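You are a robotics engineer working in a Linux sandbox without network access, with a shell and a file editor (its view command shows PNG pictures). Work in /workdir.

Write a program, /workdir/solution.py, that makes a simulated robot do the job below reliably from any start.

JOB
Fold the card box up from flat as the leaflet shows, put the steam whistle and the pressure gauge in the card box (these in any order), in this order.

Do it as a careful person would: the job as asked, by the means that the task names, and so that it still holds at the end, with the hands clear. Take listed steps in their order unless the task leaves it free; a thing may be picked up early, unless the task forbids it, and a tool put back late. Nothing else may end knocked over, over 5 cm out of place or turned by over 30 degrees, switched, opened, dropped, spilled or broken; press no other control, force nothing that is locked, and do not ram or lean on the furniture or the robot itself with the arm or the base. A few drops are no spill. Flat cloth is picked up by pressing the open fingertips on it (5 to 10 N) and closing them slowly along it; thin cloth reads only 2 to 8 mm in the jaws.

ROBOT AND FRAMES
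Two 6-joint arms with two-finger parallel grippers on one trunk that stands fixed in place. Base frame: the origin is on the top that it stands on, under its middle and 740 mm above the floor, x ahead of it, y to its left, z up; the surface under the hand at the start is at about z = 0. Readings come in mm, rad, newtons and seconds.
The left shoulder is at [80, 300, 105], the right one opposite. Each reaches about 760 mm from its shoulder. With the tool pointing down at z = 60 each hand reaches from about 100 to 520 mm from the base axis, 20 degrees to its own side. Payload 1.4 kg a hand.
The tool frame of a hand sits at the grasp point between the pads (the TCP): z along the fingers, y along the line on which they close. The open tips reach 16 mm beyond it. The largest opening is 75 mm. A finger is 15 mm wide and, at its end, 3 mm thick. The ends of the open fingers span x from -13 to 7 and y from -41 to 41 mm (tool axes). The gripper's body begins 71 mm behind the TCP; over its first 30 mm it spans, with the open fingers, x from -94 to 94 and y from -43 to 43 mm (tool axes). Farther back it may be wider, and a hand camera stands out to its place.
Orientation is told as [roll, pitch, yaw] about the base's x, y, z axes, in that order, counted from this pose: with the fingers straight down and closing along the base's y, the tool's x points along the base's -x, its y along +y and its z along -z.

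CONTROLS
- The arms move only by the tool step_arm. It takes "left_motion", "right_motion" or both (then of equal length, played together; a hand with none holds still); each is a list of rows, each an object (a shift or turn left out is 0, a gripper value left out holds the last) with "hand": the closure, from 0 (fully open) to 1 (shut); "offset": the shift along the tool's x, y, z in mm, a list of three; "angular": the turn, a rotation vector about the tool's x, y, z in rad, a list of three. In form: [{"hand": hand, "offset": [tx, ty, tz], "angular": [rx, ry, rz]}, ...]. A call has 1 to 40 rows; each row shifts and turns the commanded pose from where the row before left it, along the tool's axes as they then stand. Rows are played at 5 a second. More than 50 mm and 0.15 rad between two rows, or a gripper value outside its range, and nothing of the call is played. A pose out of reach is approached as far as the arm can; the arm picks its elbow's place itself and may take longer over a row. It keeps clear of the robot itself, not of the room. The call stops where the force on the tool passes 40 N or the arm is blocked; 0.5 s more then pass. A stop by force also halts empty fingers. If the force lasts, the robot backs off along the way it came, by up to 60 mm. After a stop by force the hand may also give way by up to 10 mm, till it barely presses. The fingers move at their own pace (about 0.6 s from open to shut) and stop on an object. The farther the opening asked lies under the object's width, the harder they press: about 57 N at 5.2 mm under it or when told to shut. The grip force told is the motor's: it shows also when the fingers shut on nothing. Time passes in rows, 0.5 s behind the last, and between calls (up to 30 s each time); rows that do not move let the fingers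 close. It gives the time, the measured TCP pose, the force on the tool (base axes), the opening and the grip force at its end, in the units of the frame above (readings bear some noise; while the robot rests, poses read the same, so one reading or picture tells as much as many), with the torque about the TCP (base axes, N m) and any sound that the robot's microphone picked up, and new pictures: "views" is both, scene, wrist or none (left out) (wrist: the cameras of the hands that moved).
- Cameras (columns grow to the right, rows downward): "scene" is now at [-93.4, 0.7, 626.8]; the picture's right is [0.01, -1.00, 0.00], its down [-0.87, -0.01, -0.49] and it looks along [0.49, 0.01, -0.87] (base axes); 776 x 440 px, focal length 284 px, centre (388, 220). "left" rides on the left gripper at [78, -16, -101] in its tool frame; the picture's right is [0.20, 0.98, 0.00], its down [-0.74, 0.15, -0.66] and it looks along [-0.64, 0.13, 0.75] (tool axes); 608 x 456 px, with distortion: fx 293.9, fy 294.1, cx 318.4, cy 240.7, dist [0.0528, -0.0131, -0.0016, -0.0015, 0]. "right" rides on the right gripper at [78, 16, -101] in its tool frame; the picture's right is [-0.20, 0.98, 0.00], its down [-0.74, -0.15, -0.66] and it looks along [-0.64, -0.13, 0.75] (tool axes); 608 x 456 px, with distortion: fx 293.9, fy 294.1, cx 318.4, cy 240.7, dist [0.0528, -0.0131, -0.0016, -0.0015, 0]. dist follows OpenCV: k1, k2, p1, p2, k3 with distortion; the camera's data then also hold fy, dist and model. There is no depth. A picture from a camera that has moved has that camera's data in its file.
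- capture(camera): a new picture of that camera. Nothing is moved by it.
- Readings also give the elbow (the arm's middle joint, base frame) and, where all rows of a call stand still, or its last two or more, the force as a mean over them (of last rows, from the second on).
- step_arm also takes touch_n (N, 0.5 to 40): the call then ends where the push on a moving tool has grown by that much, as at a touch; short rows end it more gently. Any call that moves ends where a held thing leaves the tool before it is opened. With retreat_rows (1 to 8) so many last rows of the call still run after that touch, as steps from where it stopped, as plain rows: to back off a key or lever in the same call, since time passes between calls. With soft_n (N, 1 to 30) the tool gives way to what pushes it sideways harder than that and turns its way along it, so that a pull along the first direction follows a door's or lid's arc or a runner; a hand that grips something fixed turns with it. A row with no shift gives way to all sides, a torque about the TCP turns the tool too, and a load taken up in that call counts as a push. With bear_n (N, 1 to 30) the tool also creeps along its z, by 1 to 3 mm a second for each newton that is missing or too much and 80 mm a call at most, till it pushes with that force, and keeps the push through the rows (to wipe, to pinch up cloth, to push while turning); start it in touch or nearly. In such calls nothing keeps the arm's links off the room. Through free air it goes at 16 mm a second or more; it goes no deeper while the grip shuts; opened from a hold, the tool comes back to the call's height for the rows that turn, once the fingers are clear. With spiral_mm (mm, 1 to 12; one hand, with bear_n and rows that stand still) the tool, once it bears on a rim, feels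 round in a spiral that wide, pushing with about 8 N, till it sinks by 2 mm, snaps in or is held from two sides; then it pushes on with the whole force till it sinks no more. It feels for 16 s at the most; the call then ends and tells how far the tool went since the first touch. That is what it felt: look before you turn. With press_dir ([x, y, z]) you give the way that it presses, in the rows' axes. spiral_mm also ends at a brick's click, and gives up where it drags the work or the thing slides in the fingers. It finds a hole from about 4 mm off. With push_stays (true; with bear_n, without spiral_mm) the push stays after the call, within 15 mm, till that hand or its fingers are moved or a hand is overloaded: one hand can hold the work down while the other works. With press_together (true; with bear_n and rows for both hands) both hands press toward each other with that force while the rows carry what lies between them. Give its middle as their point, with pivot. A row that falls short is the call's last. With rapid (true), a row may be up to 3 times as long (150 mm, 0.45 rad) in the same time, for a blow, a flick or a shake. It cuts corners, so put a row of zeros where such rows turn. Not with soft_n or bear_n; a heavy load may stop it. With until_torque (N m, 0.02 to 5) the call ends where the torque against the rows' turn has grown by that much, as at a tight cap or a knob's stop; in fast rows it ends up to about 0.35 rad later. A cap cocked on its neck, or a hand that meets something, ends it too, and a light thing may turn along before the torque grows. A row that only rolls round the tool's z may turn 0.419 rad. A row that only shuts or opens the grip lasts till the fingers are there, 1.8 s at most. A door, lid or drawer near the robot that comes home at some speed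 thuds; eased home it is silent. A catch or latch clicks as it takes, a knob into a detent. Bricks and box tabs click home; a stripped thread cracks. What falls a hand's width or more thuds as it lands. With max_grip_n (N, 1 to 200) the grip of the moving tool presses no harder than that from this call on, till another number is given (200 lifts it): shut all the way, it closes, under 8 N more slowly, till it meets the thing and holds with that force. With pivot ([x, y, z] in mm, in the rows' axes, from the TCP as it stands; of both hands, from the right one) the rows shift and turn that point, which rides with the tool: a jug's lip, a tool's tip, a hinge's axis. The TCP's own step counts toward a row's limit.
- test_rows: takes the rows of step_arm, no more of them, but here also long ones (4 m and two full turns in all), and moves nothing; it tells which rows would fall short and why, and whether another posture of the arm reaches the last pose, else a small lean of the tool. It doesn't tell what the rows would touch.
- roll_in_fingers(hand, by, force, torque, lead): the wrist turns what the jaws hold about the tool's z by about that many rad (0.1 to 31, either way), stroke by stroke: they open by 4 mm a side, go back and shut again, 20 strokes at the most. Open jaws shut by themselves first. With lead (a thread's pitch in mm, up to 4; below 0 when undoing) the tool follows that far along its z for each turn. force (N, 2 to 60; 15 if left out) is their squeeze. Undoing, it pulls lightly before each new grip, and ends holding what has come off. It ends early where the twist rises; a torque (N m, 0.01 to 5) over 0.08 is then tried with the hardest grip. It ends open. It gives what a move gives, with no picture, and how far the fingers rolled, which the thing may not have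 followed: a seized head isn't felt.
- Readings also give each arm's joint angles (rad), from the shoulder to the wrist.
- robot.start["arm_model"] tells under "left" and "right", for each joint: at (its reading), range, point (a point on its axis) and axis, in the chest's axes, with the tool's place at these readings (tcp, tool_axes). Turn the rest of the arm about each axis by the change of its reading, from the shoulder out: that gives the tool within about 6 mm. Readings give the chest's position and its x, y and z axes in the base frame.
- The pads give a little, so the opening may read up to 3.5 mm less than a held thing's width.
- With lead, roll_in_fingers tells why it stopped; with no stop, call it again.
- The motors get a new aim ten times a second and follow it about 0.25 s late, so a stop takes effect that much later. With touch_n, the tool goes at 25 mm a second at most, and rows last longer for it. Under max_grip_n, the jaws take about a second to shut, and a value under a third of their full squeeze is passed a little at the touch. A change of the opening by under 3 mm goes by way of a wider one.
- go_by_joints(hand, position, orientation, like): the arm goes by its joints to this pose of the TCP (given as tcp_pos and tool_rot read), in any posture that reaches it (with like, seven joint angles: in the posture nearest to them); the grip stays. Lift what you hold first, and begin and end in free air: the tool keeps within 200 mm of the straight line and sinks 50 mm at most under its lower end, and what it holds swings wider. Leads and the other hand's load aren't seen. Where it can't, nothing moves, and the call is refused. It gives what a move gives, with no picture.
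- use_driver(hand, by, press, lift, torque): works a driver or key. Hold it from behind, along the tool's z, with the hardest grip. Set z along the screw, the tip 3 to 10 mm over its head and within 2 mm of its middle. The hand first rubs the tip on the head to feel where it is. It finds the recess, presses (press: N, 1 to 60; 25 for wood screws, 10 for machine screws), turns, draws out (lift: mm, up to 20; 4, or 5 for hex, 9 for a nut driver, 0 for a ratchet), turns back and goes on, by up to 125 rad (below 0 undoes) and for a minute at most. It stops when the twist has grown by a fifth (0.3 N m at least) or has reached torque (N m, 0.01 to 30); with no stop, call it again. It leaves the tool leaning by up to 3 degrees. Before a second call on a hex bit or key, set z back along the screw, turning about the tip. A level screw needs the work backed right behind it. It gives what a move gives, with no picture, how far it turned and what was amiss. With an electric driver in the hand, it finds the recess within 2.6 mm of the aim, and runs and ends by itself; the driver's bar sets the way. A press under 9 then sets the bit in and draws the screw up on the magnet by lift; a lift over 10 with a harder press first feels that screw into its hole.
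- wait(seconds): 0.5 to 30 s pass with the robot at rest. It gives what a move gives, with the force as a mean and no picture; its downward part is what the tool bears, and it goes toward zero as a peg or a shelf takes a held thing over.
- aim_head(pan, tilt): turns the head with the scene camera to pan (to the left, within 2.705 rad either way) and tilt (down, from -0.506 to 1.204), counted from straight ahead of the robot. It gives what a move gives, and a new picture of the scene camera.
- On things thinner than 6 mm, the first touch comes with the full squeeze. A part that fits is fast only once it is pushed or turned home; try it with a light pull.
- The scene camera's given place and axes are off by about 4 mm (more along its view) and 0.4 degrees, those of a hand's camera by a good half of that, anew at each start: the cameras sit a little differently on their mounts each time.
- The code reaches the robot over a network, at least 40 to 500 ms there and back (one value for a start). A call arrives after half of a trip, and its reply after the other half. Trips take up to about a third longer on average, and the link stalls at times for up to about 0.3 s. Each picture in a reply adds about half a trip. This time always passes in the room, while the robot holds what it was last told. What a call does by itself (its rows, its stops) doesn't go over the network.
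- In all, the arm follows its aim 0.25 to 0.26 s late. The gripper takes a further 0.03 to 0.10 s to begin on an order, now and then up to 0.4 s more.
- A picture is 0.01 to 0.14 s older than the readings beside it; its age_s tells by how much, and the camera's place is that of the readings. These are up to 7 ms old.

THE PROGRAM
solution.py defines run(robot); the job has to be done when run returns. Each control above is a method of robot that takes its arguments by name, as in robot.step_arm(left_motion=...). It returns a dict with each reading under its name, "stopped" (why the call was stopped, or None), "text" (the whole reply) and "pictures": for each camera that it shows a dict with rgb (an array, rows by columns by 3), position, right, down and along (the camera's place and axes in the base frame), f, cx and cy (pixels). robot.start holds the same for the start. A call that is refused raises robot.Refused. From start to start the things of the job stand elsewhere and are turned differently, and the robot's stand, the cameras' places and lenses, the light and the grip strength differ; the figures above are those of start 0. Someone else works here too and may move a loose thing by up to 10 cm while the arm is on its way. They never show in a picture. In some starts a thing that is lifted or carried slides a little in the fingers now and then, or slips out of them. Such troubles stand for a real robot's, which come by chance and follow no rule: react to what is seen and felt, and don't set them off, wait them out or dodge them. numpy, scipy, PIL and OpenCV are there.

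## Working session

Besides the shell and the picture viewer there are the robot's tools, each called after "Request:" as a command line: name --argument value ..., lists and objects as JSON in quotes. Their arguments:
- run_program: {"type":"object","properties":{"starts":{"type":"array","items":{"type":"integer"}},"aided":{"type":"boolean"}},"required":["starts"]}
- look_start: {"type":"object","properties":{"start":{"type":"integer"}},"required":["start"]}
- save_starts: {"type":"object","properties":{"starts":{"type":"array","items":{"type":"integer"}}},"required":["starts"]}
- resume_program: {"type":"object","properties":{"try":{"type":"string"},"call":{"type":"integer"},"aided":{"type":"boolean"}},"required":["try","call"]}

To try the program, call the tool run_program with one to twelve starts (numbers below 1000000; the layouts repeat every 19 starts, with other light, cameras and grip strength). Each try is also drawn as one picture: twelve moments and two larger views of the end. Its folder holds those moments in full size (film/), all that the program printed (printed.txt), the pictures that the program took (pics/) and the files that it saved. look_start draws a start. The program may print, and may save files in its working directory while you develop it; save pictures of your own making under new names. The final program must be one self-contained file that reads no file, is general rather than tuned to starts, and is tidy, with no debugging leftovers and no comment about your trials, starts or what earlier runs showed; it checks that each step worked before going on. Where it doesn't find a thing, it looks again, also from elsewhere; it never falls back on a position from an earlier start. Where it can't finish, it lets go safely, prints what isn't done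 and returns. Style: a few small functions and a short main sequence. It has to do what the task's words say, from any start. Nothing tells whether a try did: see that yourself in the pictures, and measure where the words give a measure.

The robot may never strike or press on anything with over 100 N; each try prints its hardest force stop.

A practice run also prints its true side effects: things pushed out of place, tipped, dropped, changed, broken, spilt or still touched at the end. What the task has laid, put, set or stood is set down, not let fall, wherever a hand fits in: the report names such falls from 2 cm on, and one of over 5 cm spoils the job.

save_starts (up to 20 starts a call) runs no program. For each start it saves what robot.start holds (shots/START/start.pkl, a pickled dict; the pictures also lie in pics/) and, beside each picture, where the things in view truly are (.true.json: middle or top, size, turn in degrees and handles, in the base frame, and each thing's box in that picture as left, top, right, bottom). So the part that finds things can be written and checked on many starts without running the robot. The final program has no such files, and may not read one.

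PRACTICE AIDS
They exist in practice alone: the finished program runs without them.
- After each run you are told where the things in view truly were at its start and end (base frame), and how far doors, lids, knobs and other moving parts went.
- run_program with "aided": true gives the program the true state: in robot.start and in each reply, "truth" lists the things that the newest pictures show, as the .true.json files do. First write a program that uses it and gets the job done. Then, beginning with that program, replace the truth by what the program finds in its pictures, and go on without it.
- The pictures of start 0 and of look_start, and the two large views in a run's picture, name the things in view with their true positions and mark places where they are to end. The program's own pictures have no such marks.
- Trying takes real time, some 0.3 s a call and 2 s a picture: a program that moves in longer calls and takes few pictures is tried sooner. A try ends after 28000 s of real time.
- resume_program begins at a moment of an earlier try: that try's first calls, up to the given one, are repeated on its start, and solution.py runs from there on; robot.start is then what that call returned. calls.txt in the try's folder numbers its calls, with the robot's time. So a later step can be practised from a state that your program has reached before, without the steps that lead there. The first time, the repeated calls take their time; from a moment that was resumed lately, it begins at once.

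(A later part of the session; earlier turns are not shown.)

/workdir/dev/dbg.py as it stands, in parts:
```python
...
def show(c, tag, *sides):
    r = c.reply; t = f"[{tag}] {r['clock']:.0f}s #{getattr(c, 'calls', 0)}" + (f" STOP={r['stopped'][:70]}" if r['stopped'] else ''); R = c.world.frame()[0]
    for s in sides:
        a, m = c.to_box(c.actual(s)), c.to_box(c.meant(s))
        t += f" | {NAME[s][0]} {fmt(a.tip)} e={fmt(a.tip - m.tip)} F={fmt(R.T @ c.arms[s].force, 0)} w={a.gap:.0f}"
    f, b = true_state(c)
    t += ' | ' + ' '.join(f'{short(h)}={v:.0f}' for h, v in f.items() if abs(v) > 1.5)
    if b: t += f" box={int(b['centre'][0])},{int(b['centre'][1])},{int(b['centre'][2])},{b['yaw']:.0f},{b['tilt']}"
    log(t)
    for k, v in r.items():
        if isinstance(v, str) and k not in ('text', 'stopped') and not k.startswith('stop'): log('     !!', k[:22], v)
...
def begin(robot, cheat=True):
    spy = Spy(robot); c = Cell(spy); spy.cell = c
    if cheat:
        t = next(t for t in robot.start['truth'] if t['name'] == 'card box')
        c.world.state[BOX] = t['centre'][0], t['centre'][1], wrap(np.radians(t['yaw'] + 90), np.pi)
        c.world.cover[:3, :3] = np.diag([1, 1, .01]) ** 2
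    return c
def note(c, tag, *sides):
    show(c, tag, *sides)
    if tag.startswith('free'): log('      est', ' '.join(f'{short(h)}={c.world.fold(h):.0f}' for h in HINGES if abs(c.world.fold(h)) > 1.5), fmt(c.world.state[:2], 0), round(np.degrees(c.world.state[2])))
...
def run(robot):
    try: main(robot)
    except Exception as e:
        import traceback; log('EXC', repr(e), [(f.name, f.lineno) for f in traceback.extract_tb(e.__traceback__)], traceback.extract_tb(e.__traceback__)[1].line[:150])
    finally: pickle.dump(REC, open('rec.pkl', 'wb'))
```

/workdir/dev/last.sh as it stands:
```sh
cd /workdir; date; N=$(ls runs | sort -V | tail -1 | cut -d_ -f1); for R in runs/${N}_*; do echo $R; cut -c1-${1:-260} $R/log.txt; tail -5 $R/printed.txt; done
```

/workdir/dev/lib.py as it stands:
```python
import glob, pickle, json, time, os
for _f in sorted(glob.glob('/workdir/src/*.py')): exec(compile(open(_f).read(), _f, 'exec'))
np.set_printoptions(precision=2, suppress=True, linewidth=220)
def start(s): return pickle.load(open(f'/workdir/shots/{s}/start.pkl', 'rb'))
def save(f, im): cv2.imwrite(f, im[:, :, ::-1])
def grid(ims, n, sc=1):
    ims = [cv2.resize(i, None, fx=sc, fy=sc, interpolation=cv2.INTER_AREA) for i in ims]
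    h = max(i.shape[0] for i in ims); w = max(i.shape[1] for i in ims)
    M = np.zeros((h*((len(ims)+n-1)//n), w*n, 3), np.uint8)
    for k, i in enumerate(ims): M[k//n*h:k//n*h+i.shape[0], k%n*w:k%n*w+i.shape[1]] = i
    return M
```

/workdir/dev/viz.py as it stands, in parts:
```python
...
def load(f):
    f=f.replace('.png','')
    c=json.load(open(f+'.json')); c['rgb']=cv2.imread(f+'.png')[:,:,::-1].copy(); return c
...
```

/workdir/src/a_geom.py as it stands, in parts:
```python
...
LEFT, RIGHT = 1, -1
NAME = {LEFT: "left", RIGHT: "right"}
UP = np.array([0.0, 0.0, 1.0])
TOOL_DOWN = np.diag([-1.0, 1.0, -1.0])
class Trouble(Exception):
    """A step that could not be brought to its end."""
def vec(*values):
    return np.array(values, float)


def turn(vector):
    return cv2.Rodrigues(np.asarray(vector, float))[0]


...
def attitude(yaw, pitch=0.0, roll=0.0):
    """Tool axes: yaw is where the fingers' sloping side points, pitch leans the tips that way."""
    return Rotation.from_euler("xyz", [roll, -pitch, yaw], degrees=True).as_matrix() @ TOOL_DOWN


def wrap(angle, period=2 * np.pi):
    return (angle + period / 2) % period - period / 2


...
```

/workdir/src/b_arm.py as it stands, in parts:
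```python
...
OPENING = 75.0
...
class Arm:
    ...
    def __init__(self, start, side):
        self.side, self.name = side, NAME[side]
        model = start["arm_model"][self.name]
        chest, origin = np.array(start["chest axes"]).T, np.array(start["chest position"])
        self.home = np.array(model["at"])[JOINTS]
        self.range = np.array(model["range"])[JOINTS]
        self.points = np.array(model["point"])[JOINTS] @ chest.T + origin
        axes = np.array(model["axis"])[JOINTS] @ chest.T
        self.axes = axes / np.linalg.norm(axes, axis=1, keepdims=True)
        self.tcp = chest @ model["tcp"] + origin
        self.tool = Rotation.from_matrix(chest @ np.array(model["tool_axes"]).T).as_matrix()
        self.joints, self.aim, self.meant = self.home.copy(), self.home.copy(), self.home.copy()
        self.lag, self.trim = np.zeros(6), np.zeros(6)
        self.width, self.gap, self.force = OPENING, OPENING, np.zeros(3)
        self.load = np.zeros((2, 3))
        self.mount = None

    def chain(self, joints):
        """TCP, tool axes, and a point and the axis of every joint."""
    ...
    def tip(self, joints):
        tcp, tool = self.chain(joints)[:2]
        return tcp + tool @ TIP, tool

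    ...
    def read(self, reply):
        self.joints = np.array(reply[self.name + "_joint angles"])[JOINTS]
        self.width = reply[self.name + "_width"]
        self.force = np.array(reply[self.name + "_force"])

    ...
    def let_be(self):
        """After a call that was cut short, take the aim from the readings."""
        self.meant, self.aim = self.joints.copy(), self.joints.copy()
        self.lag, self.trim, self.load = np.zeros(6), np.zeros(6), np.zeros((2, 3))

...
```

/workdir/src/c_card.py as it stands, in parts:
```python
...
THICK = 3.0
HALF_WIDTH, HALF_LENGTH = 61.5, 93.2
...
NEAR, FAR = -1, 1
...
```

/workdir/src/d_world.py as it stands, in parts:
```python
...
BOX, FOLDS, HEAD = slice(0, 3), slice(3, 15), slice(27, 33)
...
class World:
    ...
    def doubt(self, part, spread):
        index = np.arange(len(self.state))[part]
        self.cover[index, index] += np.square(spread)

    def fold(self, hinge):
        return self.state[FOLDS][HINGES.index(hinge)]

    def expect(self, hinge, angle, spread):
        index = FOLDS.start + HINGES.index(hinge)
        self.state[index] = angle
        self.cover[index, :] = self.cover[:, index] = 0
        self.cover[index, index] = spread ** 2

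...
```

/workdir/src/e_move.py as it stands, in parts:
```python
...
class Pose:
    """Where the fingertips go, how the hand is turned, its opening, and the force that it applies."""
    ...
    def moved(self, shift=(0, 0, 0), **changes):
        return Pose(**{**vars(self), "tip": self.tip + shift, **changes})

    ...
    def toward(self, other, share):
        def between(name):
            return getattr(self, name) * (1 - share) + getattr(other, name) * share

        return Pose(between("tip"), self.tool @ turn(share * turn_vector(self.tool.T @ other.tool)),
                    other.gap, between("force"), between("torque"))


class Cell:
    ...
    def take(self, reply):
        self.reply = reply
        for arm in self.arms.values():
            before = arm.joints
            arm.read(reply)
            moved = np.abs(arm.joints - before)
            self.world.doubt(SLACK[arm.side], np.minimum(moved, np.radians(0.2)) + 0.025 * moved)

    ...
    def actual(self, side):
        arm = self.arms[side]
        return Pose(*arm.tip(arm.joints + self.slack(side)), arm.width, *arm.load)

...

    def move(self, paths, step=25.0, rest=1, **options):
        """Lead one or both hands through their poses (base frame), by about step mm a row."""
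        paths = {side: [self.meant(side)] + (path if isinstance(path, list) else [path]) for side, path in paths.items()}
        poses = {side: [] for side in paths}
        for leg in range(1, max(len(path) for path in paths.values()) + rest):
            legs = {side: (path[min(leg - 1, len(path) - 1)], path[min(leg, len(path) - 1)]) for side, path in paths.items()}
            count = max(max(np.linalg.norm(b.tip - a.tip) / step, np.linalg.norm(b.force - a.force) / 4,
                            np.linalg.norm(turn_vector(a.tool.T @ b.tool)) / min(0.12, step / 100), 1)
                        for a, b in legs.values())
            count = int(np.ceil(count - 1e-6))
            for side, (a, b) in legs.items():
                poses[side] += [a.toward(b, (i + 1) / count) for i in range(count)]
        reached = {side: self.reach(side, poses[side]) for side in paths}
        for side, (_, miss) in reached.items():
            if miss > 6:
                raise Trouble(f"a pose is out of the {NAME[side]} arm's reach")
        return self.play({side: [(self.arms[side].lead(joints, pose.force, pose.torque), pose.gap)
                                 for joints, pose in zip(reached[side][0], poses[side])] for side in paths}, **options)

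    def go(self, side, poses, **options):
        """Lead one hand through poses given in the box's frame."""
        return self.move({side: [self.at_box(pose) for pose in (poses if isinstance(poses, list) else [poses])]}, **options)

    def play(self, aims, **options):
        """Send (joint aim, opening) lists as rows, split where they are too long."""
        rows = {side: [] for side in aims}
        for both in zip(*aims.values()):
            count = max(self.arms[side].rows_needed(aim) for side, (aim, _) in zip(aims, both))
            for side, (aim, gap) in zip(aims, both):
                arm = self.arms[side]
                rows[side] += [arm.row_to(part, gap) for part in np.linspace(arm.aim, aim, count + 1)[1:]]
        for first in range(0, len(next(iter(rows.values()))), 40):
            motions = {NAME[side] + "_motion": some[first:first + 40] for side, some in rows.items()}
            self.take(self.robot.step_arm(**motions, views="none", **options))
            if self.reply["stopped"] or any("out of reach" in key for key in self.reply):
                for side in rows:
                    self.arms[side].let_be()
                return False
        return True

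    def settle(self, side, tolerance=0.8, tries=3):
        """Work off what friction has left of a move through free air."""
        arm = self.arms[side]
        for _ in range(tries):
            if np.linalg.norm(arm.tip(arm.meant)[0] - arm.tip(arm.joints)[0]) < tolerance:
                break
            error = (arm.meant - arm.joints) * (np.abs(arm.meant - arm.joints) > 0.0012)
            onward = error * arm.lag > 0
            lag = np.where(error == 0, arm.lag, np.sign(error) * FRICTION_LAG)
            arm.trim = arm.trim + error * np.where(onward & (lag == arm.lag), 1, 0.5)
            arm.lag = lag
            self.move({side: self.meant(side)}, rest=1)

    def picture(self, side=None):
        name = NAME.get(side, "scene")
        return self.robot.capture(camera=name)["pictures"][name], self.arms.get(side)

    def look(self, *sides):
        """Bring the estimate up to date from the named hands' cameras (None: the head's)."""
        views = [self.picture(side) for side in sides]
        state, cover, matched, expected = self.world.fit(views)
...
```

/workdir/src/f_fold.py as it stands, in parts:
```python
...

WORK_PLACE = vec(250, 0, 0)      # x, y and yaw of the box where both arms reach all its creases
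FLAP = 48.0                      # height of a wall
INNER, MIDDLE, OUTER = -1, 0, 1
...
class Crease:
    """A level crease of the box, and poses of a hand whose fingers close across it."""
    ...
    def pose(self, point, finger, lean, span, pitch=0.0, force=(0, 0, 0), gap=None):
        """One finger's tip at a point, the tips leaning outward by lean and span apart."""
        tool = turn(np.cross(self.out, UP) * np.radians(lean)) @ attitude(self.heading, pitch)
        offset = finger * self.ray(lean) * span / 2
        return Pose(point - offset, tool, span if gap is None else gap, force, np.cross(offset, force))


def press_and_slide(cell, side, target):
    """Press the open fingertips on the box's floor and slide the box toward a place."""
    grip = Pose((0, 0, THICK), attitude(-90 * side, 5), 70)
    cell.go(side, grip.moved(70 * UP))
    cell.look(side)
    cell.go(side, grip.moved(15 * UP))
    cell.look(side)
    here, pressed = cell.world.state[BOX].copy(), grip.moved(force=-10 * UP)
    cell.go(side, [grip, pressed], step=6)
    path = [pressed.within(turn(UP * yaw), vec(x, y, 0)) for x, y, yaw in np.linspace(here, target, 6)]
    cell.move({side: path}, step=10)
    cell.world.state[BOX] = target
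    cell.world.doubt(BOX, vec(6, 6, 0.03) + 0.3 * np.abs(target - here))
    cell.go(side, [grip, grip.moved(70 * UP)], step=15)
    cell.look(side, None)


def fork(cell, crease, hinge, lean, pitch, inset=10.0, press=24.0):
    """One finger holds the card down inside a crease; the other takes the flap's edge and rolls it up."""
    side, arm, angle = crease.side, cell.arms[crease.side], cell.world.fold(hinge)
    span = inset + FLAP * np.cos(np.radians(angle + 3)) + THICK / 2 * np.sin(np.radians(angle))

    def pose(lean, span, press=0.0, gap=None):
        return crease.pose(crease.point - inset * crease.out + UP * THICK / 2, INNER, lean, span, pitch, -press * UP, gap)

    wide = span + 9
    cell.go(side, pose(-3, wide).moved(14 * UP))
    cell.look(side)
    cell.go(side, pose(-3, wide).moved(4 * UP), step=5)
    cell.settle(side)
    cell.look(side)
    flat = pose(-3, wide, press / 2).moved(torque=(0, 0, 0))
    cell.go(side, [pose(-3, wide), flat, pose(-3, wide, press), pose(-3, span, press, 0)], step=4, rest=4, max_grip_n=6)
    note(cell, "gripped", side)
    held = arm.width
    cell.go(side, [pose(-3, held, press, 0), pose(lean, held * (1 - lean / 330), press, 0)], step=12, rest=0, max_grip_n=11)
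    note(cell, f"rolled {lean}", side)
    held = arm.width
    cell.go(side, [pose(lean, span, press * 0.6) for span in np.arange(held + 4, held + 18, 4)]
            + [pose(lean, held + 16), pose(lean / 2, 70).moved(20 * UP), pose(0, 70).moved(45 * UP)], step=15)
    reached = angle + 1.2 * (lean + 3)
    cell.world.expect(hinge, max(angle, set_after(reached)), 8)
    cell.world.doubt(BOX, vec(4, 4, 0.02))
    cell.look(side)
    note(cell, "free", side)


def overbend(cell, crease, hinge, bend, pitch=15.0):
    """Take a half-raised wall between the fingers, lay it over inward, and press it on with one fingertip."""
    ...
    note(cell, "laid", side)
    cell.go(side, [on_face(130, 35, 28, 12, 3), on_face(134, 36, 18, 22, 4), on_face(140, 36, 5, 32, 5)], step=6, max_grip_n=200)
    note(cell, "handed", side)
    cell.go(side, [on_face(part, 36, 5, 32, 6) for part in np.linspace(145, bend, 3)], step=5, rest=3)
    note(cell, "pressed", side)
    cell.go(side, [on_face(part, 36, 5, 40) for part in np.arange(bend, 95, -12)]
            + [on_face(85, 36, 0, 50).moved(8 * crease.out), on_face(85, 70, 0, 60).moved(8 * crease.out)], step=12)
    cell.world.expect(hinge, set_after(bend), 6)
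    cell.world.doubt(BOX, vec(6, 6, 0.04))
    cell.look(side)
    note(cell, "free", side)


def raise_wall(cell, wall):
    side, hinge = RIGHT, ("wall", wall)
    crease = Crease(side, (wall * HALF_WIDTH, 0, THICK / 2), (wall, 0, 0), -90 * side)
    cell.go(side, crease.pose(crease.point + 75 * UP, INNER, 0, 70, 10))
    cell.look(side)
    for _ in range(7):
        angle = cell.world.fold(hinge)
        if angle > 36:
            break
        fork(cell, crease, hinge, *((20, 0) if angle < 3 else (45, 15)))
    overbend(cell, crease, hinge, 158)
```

```bash
cd /workdir; sh dev/last.sh
```

```text
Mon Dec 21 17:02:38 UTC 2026
runs/018_start0
[free slid] 14s #9 |  box=259,-17,2,-76,0
      est  (261,-19) 14
[gripped] 23s #16 | r (80.0,0.7,0.0) e=(-0.5,0.7,-1.5) F=(0,-0,24) w=57 |  box=259,-17,2,-76,0
[rolled 20] 25s #17 | r (74.9,-3.0,8.3) e=(-1.6,-3.0,-3.8) F=(1,-2,22) w=54 | F=27 box=259,-17,2,-76,0
[free] 29s #19 | r (82.7,0.4,48.2) e=(-0.4,-1.6,-0.5) F=(-2,-2,-0) w=69 | F=7 box=260,-17,2,-76,0
      est F=7 (267,-17) 14
[gripped] 40s #27 STOP=stopped in row 14 (right hand): the force on the tool passed its limit | r (81.3,-2.7,3.7) e=(0.0,0.0,0.0) F=(-1,-1,-0) w=48 | F=9 box=258,-17,2,-76,0
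[rolled 45] 44s #28 STOP=stopped in row 13 (right hand): the arm was blocked; the commanded pos | r (76.7,-9.8,20.9) e=(0.0,0.0,0.0) F=(0,1,2) w=43 | F=24 box=259,-17,2,-76,0
[free] 48s #30 | r (88.1,-5.4,36.7) e=(-7.2,-5.2,-12.0) F=(-2,-1,-1) w=70 | F=24 box=249,-17,2,-76,0
      est F=24 (263,-17) 13
[gripped] 58s #38 | r (75.9,-6.7,0.1) e=(-2.2,-6.7,-1.5) F=(-1,-2,30) w=57 | F=24 box=252,-16,2,-76,0
[rolled 45] 61s #39 STOP=stopped in row 8 (right hand): the arm was blocked (hand on something  | r (70.6,-10.6,21.3) e=(0.0,0.0,0.0) F=(-0,0,2) w=38 | F=74 box=247,-20,2,-75,0
[free] 66s #41 | r (89.0,-4.0,37.4) e=(-6.5,-5.3,-10.4) F=(-2,-0,-1) w=70 | F=39 box=240,-21,2,-75,0
      est F=40 (260,-20) 14
[astride] 71s #45 STOP=stopped in row 3 (right hand): the force on the tool passed its limit  | r (71.8,-7.6,4.1) e=(0.0,0.0,0.0) F=(0,1,2) w=48 | F=42 box=240,-21,2,-75,0
[pinched] 74s #46 | r (62.6,-1.4,32.6) e=(1.1,-1.4,-2.9) F=(1,1,-1) w=16 | F=39 box=211,-26,2,-73,0
[laid] 76s #47 | r (40.8,-0.9,26.8) e=(-0.7,-0.9,-2.2) F=(0,-0,0) w=4 | F=38 box=208,-27,2,-74,0
[handed] 79s #48 | r (5.6,-8.0,12.5) e=(-13.4,-8.0,-11.9) F=(-1,-0,-0) w=32 | F=38 box=208,-27,2,-74,0
[pressed] 81s #49 | r (0.1,-9.7,4.8) e=(-12.6,-9.7,-10.2) F=(2,-0,4) w=32 | F=38 box=208,-27,2,-74,0
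[free] 84s #51 | r (78.5,-2.2,68.2) e=(-0.5,0.1,-3.0) F=(-0,0,-0) w=60 | F=38 box=207,-26,2,-74,0
      est F=40 (241,-25) 13
[gripped] 95s #61 | r (-85.5,0.9,0.5) e=(0.0,0.0,0.0) F=(1,0,14) w=67 | F=38 box=207,-26,2,-74,0
     !! right hand out of reac row 6 (row 6: the arm would meet the robot's body; short by 7.0 mm and 0.035 rad)
[rolled 20] 95s #62 | r (-85.5,0.9,0.6) e=(0.0,0.0,0.0) F=(-1,-0,13) w=61 | F=38 box=204,-27,2,-74,0
     !! right hand out of reac row 1 (row 1: the arm would meet the robot's body; short by 6.0 mm and 0.017 rad)
[free] 100s #64 | r (-87.7,1.1,25.4) e=(-4.2,1.1,-22.4) F=(1,1,1) w=71 | F=38 box=204,-27,2,-74,0
      est F=40 (237,-29) 14
[gripped] 104s #69 | r (-88.3,1.7,1.1) e=(0.0,0.0,0.0) F=(-3,1,17) w=67 | F=38 box=204,-27,2,-74,0
     !! right hand out of reac row 4 (row 4: the arm would meet the robot's body; short by 6.0 mm and 0.017 rad)
[rolled 20] 105s #70 | r (-86.3,1.5,1.2) e=(0.0,0.0,0.0) F=(-2,1,17) w=56 | F=38 box=201,-28,2,-74,0
     !! right hand out of reac row 1 (row 1: the arm would meet the robot's body; short by 6.0 mm and 0.017 rad)
[free] 109s #72 | r (-84.8,-4.4,25.1) e=(0.8,-5.4,-22.3) F=(1,1,0) w=71 | F=38 box=204,-28,2,-74,0
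      est F=40 (236,-29) 14
[gripped] 116s #80 | r (-84.5,-4.1,1.2) e=(0.0,0.0,0.0) F=(2,-1,13) w=67 | F=38 box=204,-28,2,-74,0
     !! right hand out of reac row 4 (row 4: the arm would meet the robot's body; short by 5.0 mm and 0.0 rad)
[rolled 20] 118s #81 | r (-87.8,-4.1,0.1) e=(0.0,0.0,0.0) F=(-1,-2,14) w=51 | F=38 box=201,-29,2,-74,0
     !! right hand out of reac row 1 (row 1: the arm would meet the robot's body; short by 8.0 mm and 0.035 rad)
[free] 122s #83 | r (-90.5,9.8,31.7) e=(-0.7,10.5,-16.0) F=(1,2,1) w=70 | F=38 box=204,-27,2,-74,0
      est F=40 (237,-29) 14
[gripped] 130s #91 | r (-90.3,-10.2,1.2) e=(0.0,0.0,0.0) F=(-2,1,10) w=68 | F=38 box=204,-27,2,-74,0
     !! right hand out of reac row 4 (row 4: the arm would meet the robot's body; short by 6.0 mm and 0.017 rad)
[rolled 20] 131s #92 | r (-87.1,-10.9,0.6) e=(0.0,0.0,0.0) F=(-1,1,9) w=51 | F=38 box=202,-28,2,-74,0
     !! right hand out of reac row 1 (row 1: the arm would meet the robot's body; short by 8.0 mm and 0.035 rad)
[free] 135s #94 | r (-88.1,-6.0,32.2) e=(-3.6,-6.1,-15.8) F=(-0,2,-0) w=70 | F=38 box=203,-27,2,-74,0
      est F=40 (235,-30) 14
[gripped] 144s #102 | r (-88.6,-3.3,1.4) e=(0.0,0.0,0.0) F=(-3,-3,22) w=67 | F=38 box=205,-24,2,-74,0
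     !! right hand out of reac row 7 (row 7: the arm would meet the robot's body; short by 9.0 mm and 0.035 rad)
[rolled 20] 145s #103 | r (-86.5,-3.3,1.4) e=(0.0,0.0,0.0) F=(-3,-2,20) w=57 | F=38 box=203,-24,2,-74,0
     !! right hand out of reac row 1 (row 1: the arm would meet the robot's body; short by 7.0 mm and 0.017 rad)
[free] 149s #105 | r (-87.2,12.1,18.3) e=(-2.4,13.2,-29.5) F=(1,1,-0) w=70 | F=38 box=203,-23,2,-74,0
      est F=40 (233,-28) 14
[gripped] 158s #113 | r (-90.3,11.4,-2.4) e=(0.0,0.0,0.0) F=(-8,1,33) w=67 | F=38 box=206,-23,2,-74,0
     !! right hand out of reac row 7 (row 7: the arm would meet the robot's body; short by 9.0 mm and 0.035 rad)
[rolled 20] 159s #114 STOP=stopped in row 4 (right hand): the force on the tool passed its limit  | r (-89.9,14.7,2.9) e=(0.0,0.0,0.0) F=(-1,-0,2) w=65 | F=38 box=206,-23,2,-74,0
[free] 163s #116 | r (-84.0,1.0,40.6) e=(-0.2,-2.1,-6.4) F=(1,1,1) w=70 | F=38 box=208,-27,2,-74,0
      est F=39 (232,-30) 14
[gripped] 171s #124 | r (-85.3,0.7,1.3) e=(0.0,0.0,0.0) F=(0,2,16) w=66 | F=38 box=208,-27,2,-74,0
     !! right hand out of reac row 6 (row 6: the arm would meet the robot's body; short by 9.0 mm and 0.035 rad)
[rolled 20] 172s #125 | r (-86.5,-0.0,0.9) e=(0.0,0.0,0.0) F=(-1,0,14) w=52 | F=38 box=205,-27,2,-74,0
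     !! right hand out of reac row 1 (row 1: the arm would meet the robot's body; short by 7.0 mm and 0.017 rad)
[free] 176s #127 | r (-88.4,1.0,26.3) e=(-3.1,1.2,-21.3) F=(1,1,1) w=70 | F=38 box=206,-27,2,-74,0
      est F=39 (231,-30) 14
[astride] 183s #131 | r (-67.3,-0.4,0.8) e=(-5.8,-0.4,-2.2) F=(-2,-3,28) w=18 | F=38 box=206,-27,2,-74,0
[pinched] 186s #132 | r (-65.6,1.1,14.4) e=(-4.0,1.2,-21.1) F=(0,0,-1) w=6 | F=38 box=205,-26,2,-74,0
[laid] 189s #133 | r (-46.9,-0.1,9.6) e=(-5.4,-0.1,-19.5) F=(-1,-2,-0) w=6 | F=38 box=205,-26,2,-74,0
[handed] 192s #134 | r (-35.9,-0.7,7.1) e=(-16.9,-0.7,-17.3) F=(-2,0,8) w=32 | F=37 box=222,-23,2,-74,0
[pressed] 193s #135 | r (-35.0,-0.2,7.0) e=(-22.2,-0.2,-8.0) F=(-6,-1,19) w=31 | F=37 box=222,-23,2,-74,0
[free] 196s #137 | r (-70.7,1.4,49.4) e=(-2.6,-0.8,-22.4) F=(0,0,0) w=60 | F=37 box=227,-22,2,-74,0
      est N=86 F=39 (244,-28) 15
```

```bash
cd /workdir; cat > /tmp/t.py <<'E'
import pickle
R=pickle.load(open('/workdir/runs/018_start0/rec.pkl','rb'))
for x in R:
    if x['n'] in (27,28,39,45,61): print(x['n'], x['r']['text'][:700].replace('\n',' | '),'\n')
E
python3 /tmp/t.py; ls -la runs/018_start0/rec.pkl
```

```text
27 clock: 39.8 | left_tcp_pos: [396.9, 295.2, 128.4] | left_tool_rot: [-0.009, 0.007, 0.002] | left_force: [0.0, 0.1, -0.4] | left_mean force: [-0.09, -0.22, -0.01] | left_ft_torque: [0.0, 0.02, 0.0] | left_width: 74.9 | left_grasp_force: 0.0 | left_joint angles: [0.009, 0.436, 0.0, 1.279, 1.433, 1.562, 0.01] | left_elbow: [193.1, 302.1, 341.4] | right_tcp_pos: [347.3, -10.5, 18.5] | right_tool_rot: [0.096, -0.237, 1.81] | right_force: [-0.3, -1.1, -0.2] | right_mean force: [-0.93, -1.05, 24.34] | right_ft_torque: [0.02, 0.0, -0.01] | right_width: 48.1 | right_grasp_force: 0.5 | right_joint angles: [0.778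, 0.625, 0.0, 1.408, 1.07, 1.318, -1.04] | right_elbow: [185.9, -177.8, 320.1] | right joints allow a turn about the tool's z of: 

28 clock: 43.5 | left_tcp_pos: [396.9, 295.1, 128.4] | left_tool_rot: [-0.009, 0.007, 0.002] | left_force: [0.1, -0.1, 0.6] | left_ft_torque: [-0.01, 0.02, -0.02] | left_width: 74.9 | left_grasp_force: 0.0 | left_joint angles: [0.009, 0.436, 0.0, 1.279, 1.433, 1.562, 0.01] | left_elbow: [193.1, 302.1, 341.4] | right_tcp_pos: [338.3, -14.1, 23.9] | right_tool_rot: [-0.773, -0.105, 1.986] | right_force: [0.0, 1.4, 1.5] | right_ft_torque: [0.01, 0.06, -0.04] | right_width: 42.8 | right_grasp_force: 0.0 | right_joint angles: [1.033, 0.188, 0.0, 2.318, -0.077, 1.922, -1.042] | right_elbow: [94.0, -239.9, 363.4] | right joints allow a turn about the tool's z of: [3.142, -0.873] | chest position: [-0.0, -0.0, 104.9] | chest axes: [[1.0, 0 

39 clock: 61.2 | left_tcp_pos: [396.8, 295.0, 128.4] | left_tool_rot: [-0.009, 0.007, 0.002] | left_force: [-0.4, -0.8, 0.1] | left_ft_torque: [0.0, -0.01, 0.01] | left_width: 74.9 | left_grasp_force: 0.0 | left_joint angles: [0.009, 0.436, 0.0, 1.279, 1.433, 1.562, 0.01] | left_elbow: [193.1, 302.1, 341.4] | right_tcp_pos: [322.6, -19.3, 23.1] | right_tool_rot: [-0.752, -0.099, 1.997] | right_force: [-0.1, 0.3, 1.6] | right_ft_torque: [0.01, 0.21, -0.08] | right_width: 38.5 | right_grasp_force: 2.9 | right_joint angles: [1.063, 0.15, 0.0, 2.351, -0.044, 1.927, -1.021] | right_elbow: [89.2, -248.8, 366.6] | right joints allow a turn about the tool's z of: [3.142, -0.873] | chest position: [-0.0, -0.0, 104.9] | chest axes: [[1.0, -0 

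45 clock: 71.0 | left_tcp_pos: [396.9, 295.2, 128.4] | left_tool_rot: [-0.009, 0.007, 0.002] | left_force: [-0.1, -0.3, -1.3] | left_ft_torque: [0.02, -0.02, 0.0] | left_width: 74.9 | left_grasp_force: 0.2 | left_joint angles: [0.009, 0.436, 0.0, 1.279, 1.433, 1.562, 0.01] | left_elbow: [193.1, 302.1, 341.4] | right_tcp_pos: [318.9, -20.0, 17.7] | right_tool_rot: [0.105, -0.223, 1.844] | right_force: [0.0, 0.6, 2.5] | right_ft_torque: [-0.04, 0.12, -0.03] | right_width: 48.3 | right_grasp_force: 0.8 | right_joint angles: [0.815, 0.536, 0.0, 1.552, 1.028, 1.326, -1.038] | right_elbow: [166.5, -190.6, 332.7] | right joints allow a turn about the tool's z of: [3.142, -0.873] | chest position: [-0.0, -0.0, 104.9] | chest axes: [[1.0, 0 

61 clock: 94.6 | left_tcp_pos: [396.8, 295.2, 128.4] | left_tool_rot: [-0.009, 0.007, 0.002] | left_force: [0.1, 0.5, -0.8] | left_ft_torque: [-0.01, -0.01, 0.0] | left_width: 74.9 | left_grasp_force: 0.0 | left_joint angles: [0.009, 0.436, 0.0, 1.279, 1.433, 1.562, 0.01] | left_elbow: [193.1, 302.1, 341.4] | right_tcp_pos: [137.7, -62.5, 19.1] | right_tool_rot: [0.017, 0.047, 1.871] | right_force: [0.5, 0.4, 14.4] | right_ft_torque: [-0.09, 0.23, 0.01] | right_width: 67.2 | right_grasp_force: 0.2 | right_joint angles: [1.347, 0.192, 0.0, 2.058, 0.941, 1.578, -0.524] | right_elbow: [74.7, -232.9, 362.6] | right hand out of reach, approached as far as the arm can: row 6 (row 6: the arm would meet the robot's body; short by 7.0 m 

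-rw-r--r-- 1 agent agent 36829924 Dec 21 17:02 runs/018_start0/rec.pkl
```

```bash
cd /workdir; cat > /tmp/t.py <<'E'
import pickle
R=pickle.load(open('/workdir/runs/018_start0/rec.pkl','rb'))
for x in R:
    if x['n'] in (27,28,39,45,61,114): print(x['n'], x['r']['text'].split('head pan')[-1].replace('\n',' | '),'\n')
E
python3 /tmp/t.py; sed -n 25,47p runs/018_start0/calls.txt | tr '\n' ';'
```

```text
27 , tilt: [0.01, 1.058] | stops so far: 1, the hardest at 40 N | stopped in row 14 (right hand): the force on the tool passed its limit at 40 N (the readings are from after the stop); the commanded pose is now the measured one 

28 , tilt: [0.01, 1.058] | stops so far: 2, the hardest at 40 N | stopped in row 13 (right hand): the arm was blocked; the commanded pose is now the measured one 

39 , tilt: [0.01, 1.058] | stops so far: 3, the hardest at 40 N | stopped in row 8 (right hand): the arm was blocked (hand on something outside); the commanded pose is now the measured one 

45 , tilt: [0.01, 1.058] | stops so far: 4, the hardest at 40 N | stopped in row 3 (right hand): the force on the tool passed its limit at 40 N (the readings are from after the stop); the commanded pose is now the measured one 

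61 , tilt: [0.01, 1.058] | stops so far: 4, the hardest at 40 N 

114 , tilt: [0.01, 1.058] | stops so far: 5, the hardest at 43 N | stopped in row 4 (right hand): the force on the tool passed its limit at 43 N (the readings are from after the stop); the commanded pose is now the measured one 

25 35.4 s step_arm;26 35.4 s capture;27 39.8 s step_arm;28 43.5 s step_arm;29 48.2 s step_arm;30 48.2 s capture;31 50.1 s step_arm;32 50.1 s capture;33 51.7 s step_arm;34 52.7 s step_arm;35 53.7 s step_arm;36 54.7 s step_arm;37 54.7 s capture;38 58.3 s step_arm;39 61.2 s step_arm;40 65.9 s step_arm;41 66.0 s capture;42 67.5 s step_arm;43 67.6 s capture;44 69.8 s step_arm;45 71.0 s step_arm;46 73.6 s step_arm;47 76.3 s step_arm;
```

```bash
cd /workdir; python3 - <<'E'
s=open('/workdir/src/e_move.py').read()
s=s.replace('''        return self.play({side''','''        self.play({side''').replace("        return self.move({side: [self.at_box","        self.move({side: [self.at_box")
s=s.replace('''                for side in rows:
                    self.arms[side].let_be()
                return False
        return True
''','''                for side in rows:
                    self.arms[side].let_be()
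                raise Trouble(self.reply["stopped"] or "a pose was out of reach")

    def anchor(self, side):
        """In free air, make the robot's commanded pose the arm's aim again."""
        arm = self.arms[side]
        tcp, tool = arm.chain(arm.aim)[:2]
        self.take(self.robot.go_by_joints(
            hand=arm.name, position=tcp.tolist(), like=np.insert(arm.aim, 2, 0).tolist(),
            orientation=Rotation.from_matrix(tool @ TOOL_DOWN).as_euler("xyz").tolist()))
        arm.adrift = False

    def withdraw(self, side, height=80.0):
        """Let go and draw the hand up and out of the work."""
        arm, here = self.arms[side], self.actual(side)
        loose = Pose(here.tip, here.tool, min(OPENING, arm.width + 10) if arm.width > 1 else 0)
        if here.tip[2] < height - 15:
            back = loose.moved(-here.tool[:, 2] * 20)
            upright = attitude(heading_of(here.tool), 15)
            above = Pose((*back.tip[:2], height), upright, loose.gap)
            self.move({side: [loose, back, back.toward(above, 0.5).moved(15 * UP), above]}, step=15, loosely=True, max_grip_n=200)
        if arm.adrift:
            self.anchor(side)
''')
s=s.replace("def move(self, paths, step=25.0, rest=1, **options)","def move(self, paths, step=25.0, rest=1, loosely=False, **options)").replace("if miss > 6:","if miss > 6 and not loosely:")
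open('/workdir/src/e_move.py','w').write(s)
s=open('/workdir/src/b_arm.py').read()
s=s.replace("        self.mount = None\n","        self.mount, self.adrift = None, False\n")
s=s.replace("self.meant, self.aim = self.joints.copy(), self.joints.copy()","self.meant, self.aim, self.adrift = self.joints.copy(), self.joints.copy(), True")
open('/workdir/src/b_arm.py','w').write(s)
s=open('/workdir/src/a_geom.py').read()
s=s.replace('''def wrap(''','''def heading_of(tool):
    return np.degrees(np.arctan2(-tool[1, 0], -tool[0, 0]))


def wrap(''')
open('/workdir/src/a_geom.py','w').write(s)

s=open('/workdir/src/f_fold.py').read()
a=s.index('def press_and_slide'); b=s.index('def fork')
s=s[:a]+'''def slide(cell, target):
    """Press both hands on the blank and slide it toward a place, turning it by 35 degrees at most."""
    here = cell.world.state[BOX].copy()
    swing = np.clip(target[2] - here[2], -0.6, 0.6)
    middle = vec(np.clip(target[0] + 10 - here[0], -45, 45), 0, THICK)
    spots = {side: turn(-UP * (here[2] + swing / 2)) @ (middle + (0, 98 * side, 0)) for side in NAME}

    def hands(place, height=0.0, press=0.0):
        return {side: Pose(turn(UP * place[2]) @ spots[side] + (*place[:2], height), attitude(-80 * side, 22), 0, -press * UP)
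                for side in NAME}

    def lead(stages, **options):
        cell.move({side: [stage[side] for stage in stages] for side in NAME}, **options)

    lead([hands(here, 80)])
    cell.look(LEFT, RIGHT, None)
    lead([hands(cell.world.state[BOX], 15)])
    cell.look(LEFT, RIGHT)
    here = cell.world.state[BOX].copy()
    there = vec(*target[:2], here[2] + swing)
    lead([hands(here), hands(here, 0, 7)], step=6, rest=0)
    cell.world.state[BOX] = there
    cell.world.doubt(BOX, vec(8, 8, 0.05))
    lead([hands(place, 0, 7) for place in np.linspace(here, there, 5)], step=12)
    lead([hands(there), hands(there, 80)], step=20)
    cell.look(LEFT, RIGHT, None)
    note(cell, "free slid", LEFT, RIGHT)


def park(cell, side):
    cell.withdraw(side)
    cell.move({side: Pose((300, 290 * side, 110), attitude(-30 * side, 10), cell.arms[side].gap)}, step=40)


'''+s[b:]
s=s.replace("WORK_PLACE = vec(250, 0, 0) ","WORK_PLACE = vec(270, 0, 0) ")
s=s.replace('''    cell.go(side, [pose(-3, held, press, 0), pose(lean, held * (1 - lean / 330), press, 0)], step=12, rest=0, max_grip_n=11)
''','''    cell.go(side, [pose(part, held * (1 - part / 330), np.interp(part, (15, 40), (press, 14)), 0)
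                   for part in np.linspace(-3, lean, 2 + int(lean / 7))], step=12, rest=0, max_grip_n=11)
''')
s=s.replace("press * 0.6) for span","10) for span")
s=s.replace('''    cell.world.doubt(BOX, vec(4, 4, 0.02))
    cell.look(side)''','''    cell.world.doubt(BOX, vec(6, 6, 0.03))
    cell.look(side, None)''').replace('''vec(6, 6, 0.04))
    cell.look(side)''','''vec(6, 6, 0.04))
    cell.look(side, None)''')
a=s.index('def raise_wall')
s=s[:a]+'''def recover(cell, hinges):
    for side in NAME:
        cell.withdraw(side)
    for hinge in hinges:
        cell.world.expect(hinge, cell.world.fold(hinge) + 5, 20)
    cell.world.doubt(BOX, vec(10, 10, 0.05))
    cell.look(LEFT, RIGHT, None)
    note(cell, "free recovered")


def raise_wall(cell, wall):
    side, hinge = RIGHT, ("wall", wall)
    crease = Crease(side, (wall * HALF_WIDTH, 0, THICK / 2), (wall, 0, 0), -90 * side)
    cell.go(side, crease.pose(crease.point + 75 * UP, INNER, 0, 70, 10))
    cell.look(side)
    for _ in range(8):
        angle = cell.world.fold(hinge)
        try:
            if angle > 78:
                return
            if angle > 35:
                overbend(cell, crease, hinge, 158, 10 if wall == FAR else 15)
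            else:
                fork(cell, crease, hinge, *((20, 0) if angle < 3 else (40, 0 if wall == FAR else 12)))
        except Trouble as trouble:
            note(cell, str(trouble)[:60], side)
            recover(cell, [hinge])
'''
open('/workdir/src/f_fold.py','w').write(s)
s=open('/workdir/dev/dbg.py').read()
s=s.replace("""(f" STOP={r['stopped'][:70]}" if r['stopped'] else '')""","''")
s=s.replace("finally: pickle.dump(REC, open('rec.pkl', 'wb'))","""finally:
        for x in REC:
            if 'pictures' in x['r']: x['r'] = dict(x['r'], pictures={k: dict(p, rgb=cv2.imencode('.jpg', p['rgb'], [1, 97])[1]) for k, p in x['r']['pictures'].items()})
        pickle.dump(REC, open('rec.pkl', 'wb'))""")
open('/workdir/dev/dbg.py','w').write(s)
E
cat >> dev/lib.py <<'E'
def records(run):
    R = pickle.load(open(glob.glob(f'/workdir/runs/{run}*/rec.pkl')[0], 'rb'))
    for x in R:
        for p in x['r'].get('pictures', {}).values():
            if p['rgb'].ndim < 3: p['rgb'] = cv2.imdecode(p['rgb'], 1)
    return R
E
cat > dev/e12.py <<'E'
def main(robot):
    c = begin(robot)
    slide(c, WORK_PLACE); park(c, LEFT)
    raise_wall(c, FAR); raise_wall(c, NEAR); c.picture()
E
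rm -f runs/0*/rec.pkl; sh dev/mk.sh e12
```

```text
(no output)
```

Request:
run_program --starts '[0]' --aided true

```text
start 0: the program ran to its end; ended at 229 s after 176 calls; force stops 3, the hardest at 40 N; side effects: none; picture: runs/019_start0/film.png
truly, at the start (base frame, mm): card box middle [286.0, -50.0, 2.0], turned -73.0 degrees; steam whistle middle [429.0, 269.0, 14.0], turned 179.0 degrees; card box inside top [290.0, -49.0, 3.0], turned -73.0 degrees; pressure gauge middle [302.0, -314.0, 12.0], turned -52.0 degrees; card box right inner wall middle [335.0, -214.0, 2.0], turned to 0.0 degrees (shut 90.0, open 0.0); card box right wall top middle [327.0, -189.0, 2.0], turned to 0.0 degrees (shut 90.0, open 0.0); card box right outer wall middle [319.0, -162.0, 2.0], turned to 0.0 degrees (shut 90.0, open 0.0); card box right back ear middle [400.0, -138.0, 2.0], turned to 0.0 degrees (shut 90.0, open 0.0); card box right front ear middle [238.0, -186.0, 2.0], turned to 0.0 degrees (shut 90.0, open 0.0); card box left back ear middle [333.0, 86.0, 2.0], turned to 0.0 degrees (shut 90.0, open 0.0); card box left inner wall middle [237.0, 115.0, 2.0], turned to 0.0 degrees (shut 90.0, open 0.0); card box left wall top middle [244.0, 89.0, 2.0], turned to 0.0 degrees (shut 90.0, open 0.0); card box back wall middle [368.0, -25.0, 2.0], turned to 0.0 degrees (shut 90.0, open 0.0); card box left outer wall middle [252.0, 63.0, 2.0], turned to 0.0 degrees (shut 90.0, open 0.0); card box front wall middle [204.0, -74.0, 2.0], turned to 0.0 degrees (shut 90.0, open 0.0); box leaflet middle [605.0, 37.0, 133.0], turned -88.0 degrees
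truly, at the end (base frame, mm): card box middle [305.0, -16.0, 2.0], turned -83.0 degrees; steam whistle middle [429.0, 269.0, 14.0], turned 179.0 degrees; card box inside top [309.0, -16.0, 3.0], turned -83.0 degrees; pressure gauge middle [302.0, -314.0, 12.0], turned -52.0 degrees; card box front wall middle [231.0, -26.0, 22.0], turned to 58.7 degrees (shut 90.0, open 0.0); card box right front ear middle [247.0, -142.0, 21.0], turned to 0.3 degrees (shut 90.0, open 0.0); card box left front ear middle [217.0, 90.0, 21.0], turned to 0.3 degrees (shut 90.0, open 0.0); card box right outer wall middle [320.0, -133.0, 2.0], turned to 0.3 degrees (shut 90.0, open 0.0); card box left outer wall middle [289.0, 100.0, 2.0], turned to 0.2 degrees (shut 90.0, open 0.0); card box left inner wall middle [282.0, 154.0, 2.0], turned to 0.0 degrees (shut 90.0, open 0.0); card box right wall top middle [323.0, -160.0, 2.0], turned to 0.0 degrees (shut 90.0, open 0.0); card box back wall middle [384.0, -6.0, 17.0], turned to 39.6 degrees (shut 90.0, open 0.0); card box left wall top middle [286.0, 127.0, 2.0], turned to 0.0 degrees (shut 90.0, open 0.0); card box right inner wall middle [327.0, -186.0, 2.0], turned to -0.0 degrees (shut 90.0, open 0.0); card box left back ear middle [368.0, 110.0, 16.0], turned to -0.0 degrees (shut 90.0, open 0.0); box leaflet middle [605.0, 37.0, 133.0], turned -88.0 degrees
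truly, parts that move: card box right inner wall turns from 90 (shut) to 0 (open) degrees: 0 at the start, 0 to 0 on the way, -0 at the end; card box right wall top turns from 90 (shut) to 0 (open) degrees: 0 at the start, 0 to 0.1 on the way, 0 at the end; card box right outer wall turns from 90 (shut) to 0 (open) degrees: 0 at the start, 0 to 0.7 on the way, 0.3 at the end; card box right back ear turns from 90 (shut) to 0 (open) degrees: 0 at the start, -0.1 to 0 on the way, -0.1 at the end; card box right front ear turns from 90 (shut) to 0 (open) degrees: 0 at the start, 0 to 0.5 on the way, 0.3 at the end; card box left back ear turns from 90 (shut) to 0 (open) degrees: 0 at the start, 0 to 0.2 on the way, -0 at the end; card box left inner wall turns from 90 (shut) to 0 (open) degrees: 0 at the start, 0 to 0.1 on the way, 0 at the end; card box left wall top turns from 90 (shut) to 0 (open) degrees: 0 at the start, 0 to 0.2 on the way, 0 at the end
```

```bash
cd /workdir; sh dev/last.sh
```

```text
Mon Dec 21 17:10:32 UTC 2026
runs/019_start0
[free slid] 13s #13 | l (12.2,109.7,81.5) e=(-1.8,-0.9,-1.4) F=(-0,1,-1) w=0 | r (-36.9,-78.5,84.7) e=(1.4,-3.4,-0.2) F=(1,-0,-1) w=0 |  box=277,-13,2,-83,0
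      est  (278,-13) 7
[gripped] 25s #21 | r (80.6,1.7,0.5) e=(0.2,1.7,-1.0) F=(0,0,23) w=57 |  box=278,-13,2,-83,0
[rolled 20] 27s #22 | r (68.3,-2.8,5.7) e=(-8.5,-2.8,-6.5) F=(-1,-1,18) w=39 |  box=279,-12,2,-83,0
[free] 31s #25 | r (83.9,-0.6,49.3) e=(-0.5,-1.2,1.0) F=(-2,-1,0) w=70 |  box=276,-12,2,-83,0
      est  (279,-11) 7
[gripped] 41s #33 | r (80.3,1.4,0.1) e=(-0.2,1.4,-1.4) F=(-0,-1,22) w=56 |  box=277,-12,2,-83,0
[rolled 20] 43s #34 | r (74.5,-4.3,7.3) e=(-1.8,-4.3,-4.7) F=(1,-1,21) w=54 | F=26 box=277,-12,2,-83,0
[free] 47s #37 | r (82.9,-0.1,49.4) e=(-0.1,-1.3,1.0) F=(-3,-1,0) w=71 | F=7 box=277,-11,2,-83,0
      est F=7 (280,-10) 7
[gripped] 56s #45 | r (80.7,2.2,-0.2) e=(0.5,2.2,-1.7) F=(-1,-1,22) w=54 | F=7 box=278,-11,2,-83,0
[rolled 40] 59s #46 | r (71.5,-6.5,12.7) e=(2.0,-6.5,-5.5) F=(3,-2,13) w=44 | F=48 box=275,-11,2,-83,0
[free] 63s #49 | r (91.5,-0.9,50.0) e=(0.4,-0.2,1.1) F=(-4,-3,-0) w=70 | F=22 box=272,-11,2,-83,0
      est F=21 (274,-10) 8
[stopped in row 14 (right hand): the force on the tool passed] 73s #57 | r (75.9,-2.7,2.4) e=(0.0,0.0,0.0) F=(1,0,-1) w=47 | F=23 box=267,-13,2,-84,0
[free recovered] 76s #62 | F=23 box=267,-13,2,-84,0
      est F=23 (270,-12) 6
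[gripped] 84s #68 | r (78.0,3.2,0.1) e=(-0.4,3.2,-1.4) F=(-0,-1,24) w=51 | F=23 box=268,-12,2,-84,0
[rolled 40] 88s #69 | r (71.4,-2.8,12.9) e=(2.7,-2.8,-4.6) F=(4,-2,12) w=41 | F=66 box=266,-12,2,-84,0
[free] 91s #72 | r (90.8,-3.4,49.8) e=(-0.9,-0.9,0.6) F=(-2,-1,-1) w=69 | F=30 box=262,-12,2,-83,0
      est F=29 (265,-11) 7
[stopped in row 14 (right hand): the force on the tool passed] 98s #77 | r (74.7,-3.0,4.1) e=(0.0,0.0,0.0) F=(1,-0,1) w=45 | F=30 box=257,-14,2,-84,0
[free recovered] 102s #82 | F=30 box=257,-14,2,-84,0
      est F=30 (260,-13) 6
[gripped] 108s #87 | r (77.2,0.5,0.8) e=(0.3,0.5,-0.8) F=(-1,-1,23) w=50 | F=30 box=258,-14,2,-84,0
[rolled 40] 112s #88 | r (69.5,-5.0,12.5) e=(1.3,-5.0,-4.5) F=(4,-2,10) w=37 | F=76 box=254,-14,2,-84,0
[free] 115s #91 | r (92.7,-1.8,49.0) e=(-0.5,-1.8,0.9) F=(-3,-2,-2) w=70 | F=37 box=248,-13,2,-84,0
      est F=37 (251,-12) 7
[astride] 122s #95 | r (76.3,-0.6,5.3) e=(15.6,-0.6,2.3) F=(3,-1,12) w=36 | F=43 box=248,-13,2,-83,0
[pinched] 125s #96 | r (59.6,-3.3,35.6) e=(-1.9,-3.3,0.1) F=(0,2,-0) w=11 | N=2 F=66 box=237,-16,10,-82,6
[stopped in row 3 (right hand): the held thing left the tool;] 126s #97 | r (54.2,-3.7,39.2) e=(0.0,0.0,0.0) F=(-2,-1,-0) w=4 | N=4 F=80 box=240,-16,11,-83,7
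[free recovered] 129s #102 | N=2 F=44 box=233,-22,37,-82,20
      est F=42 (251,-12) 7
[stopped in row 12 (right hand): the force on the tool passed] 141s #112 | r (-83.1,-3.3,1.7) e=(0.0,0.0,0.0) F=(0,-1,-0) w=60 | F=40 box=232,-23,2,-83,0
[free recovered] 144s #117 | F=40 box=232,-23,2,-83,0
      est F=40 (235,-21) 8
[gripped] 154s #125 | r (-83.4,0.8,-0.0) e=(-3.0,0.8,-1.5) F=(-3,-1,22) w=58 | F=40 box=230,-23,2,-83,0
[rolled 20] 156s #126 | r (-80.9,3.1,13.3) e=(-3.7,3.1,0.9) F=(-3,-2,21) w=56 | N=29 F=40 box=230,-23,2,-83,0
[free] 160s #129 | r (-83.2,2.1,47.3) e=(0.2,1.8,-0.8) F=(0,1,1) w=72 | N=9 F=40 box=229,-23,2,-83,0
      est N=9 F=40 (232,-21) 8
[gripped] 170s #137 | r (-83.3,-4.2,-0.5) e=(-3.2,-4.2,-2.0) F=(-2,-2,24) w=55 | N=9 F=40 box=227,-23,2,-83,0
[rolled 40] 173s #138 | r (-75.6,0.8,23.3) e=(-5.4,0.8,4.7) F=(-4,1,13) w=46 | N=56 F=40 box=229,-23,2,-83,0
[free] 176s #141 | r (-89.9,0.9,46.1) e=(0.3,0.1,-0.6) F=(1,1,0) w=70 | N=26 F=40 box=232,-22,2,-82,0
      est N=24 F=40 (236,-21) 8
[gripped] 187s #149 | r (-80.1,-1.1,-0.7) e=(-2.0,-1.1,-2.3) F=(-1,-1,23) w=52 | N=26 F=40 box=230,-23,2,-83,0
[rolled 40] 190s #150 | r (-72.6,2.4,18.7) e=(-3.6,2.4,1.0) F=(-1,1,16) w=39 | N=73 F=40 box=234,-22,2,-82,0
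[free] 194s #153 | r (-93.1,1.4,47.4) e=(0.0,0.2,-0.6) F=(0,0,1) w=69 | N=36 F=40 box=237,-22,2,-82,0
      est N=34 F=40 (241,-21) 8
[gripped] 202s #160 | r (-80.1,-2.6,0.2) e=(-4.1,-2.6,-1.5) F=(-1,-1,24) w=52 | N=36 F=40 box=235,-23,2,-82,0
[rolled 40] 206s #161 | r (-61.2,1.1,10.8) e=(7.6,1.1,-6.7) F=(-3,1,10) w=13 | N=118 F=40 box=235,-22,2,-82,0
[free] 209s #164 | r (-90.7,1.9,48.2) e=(0.3,0.7,-0.8) F=(2,1,0) w=70 | N=60 F=40 box=240,-23,2,-82,0
      est N=57 F=41 (243,-22) 8
[astride] 216s #168 | r (-63.1,-1.3,4.1) e=(-2.5,-1.3,1.1) F=(-2,-3,15) w=16 | N=82 F=40 box=239,-23,2,-82,0
[pinched] 219s #169 | r (-61.5,1.3,34.5) e=(0.0,1.4,-1.0) F=(0,0,0) w=4 | N=73 F=40 box=242,-22,16,-83,14
[laid] 221s #170 | r (-44.3,-1.6,34.2) e=(-2.8,-1.6,5.2) F=(-3,-1,2) w=4 | N=110 F=40 box=260,-23,14,-84,11
[handed] 224s #171 | r (-12.8,-0.9,17.6) e=(6.1,-0.9,-6.8) F=(1,0,0) w=32 | N=60 F=40 box=302,-17,2,-83,0
[pressed] 226s #172 | r (-8.5,-4.2,6.8) e=(4.2,-4.2,-8.2) F=(-0,-0,3) w=32 | N=60 F=40 box=306,-16,2,-83,0
[free] 229s #175 | r (-46.1,-1.2,70.2) e=(1.0,-1.2,-0.9) F=(0,-1,-2) w=60 | N=59 F=40 box=305,-16,2,-83,0
      est N=86 F=41 (243,-22) 8
```

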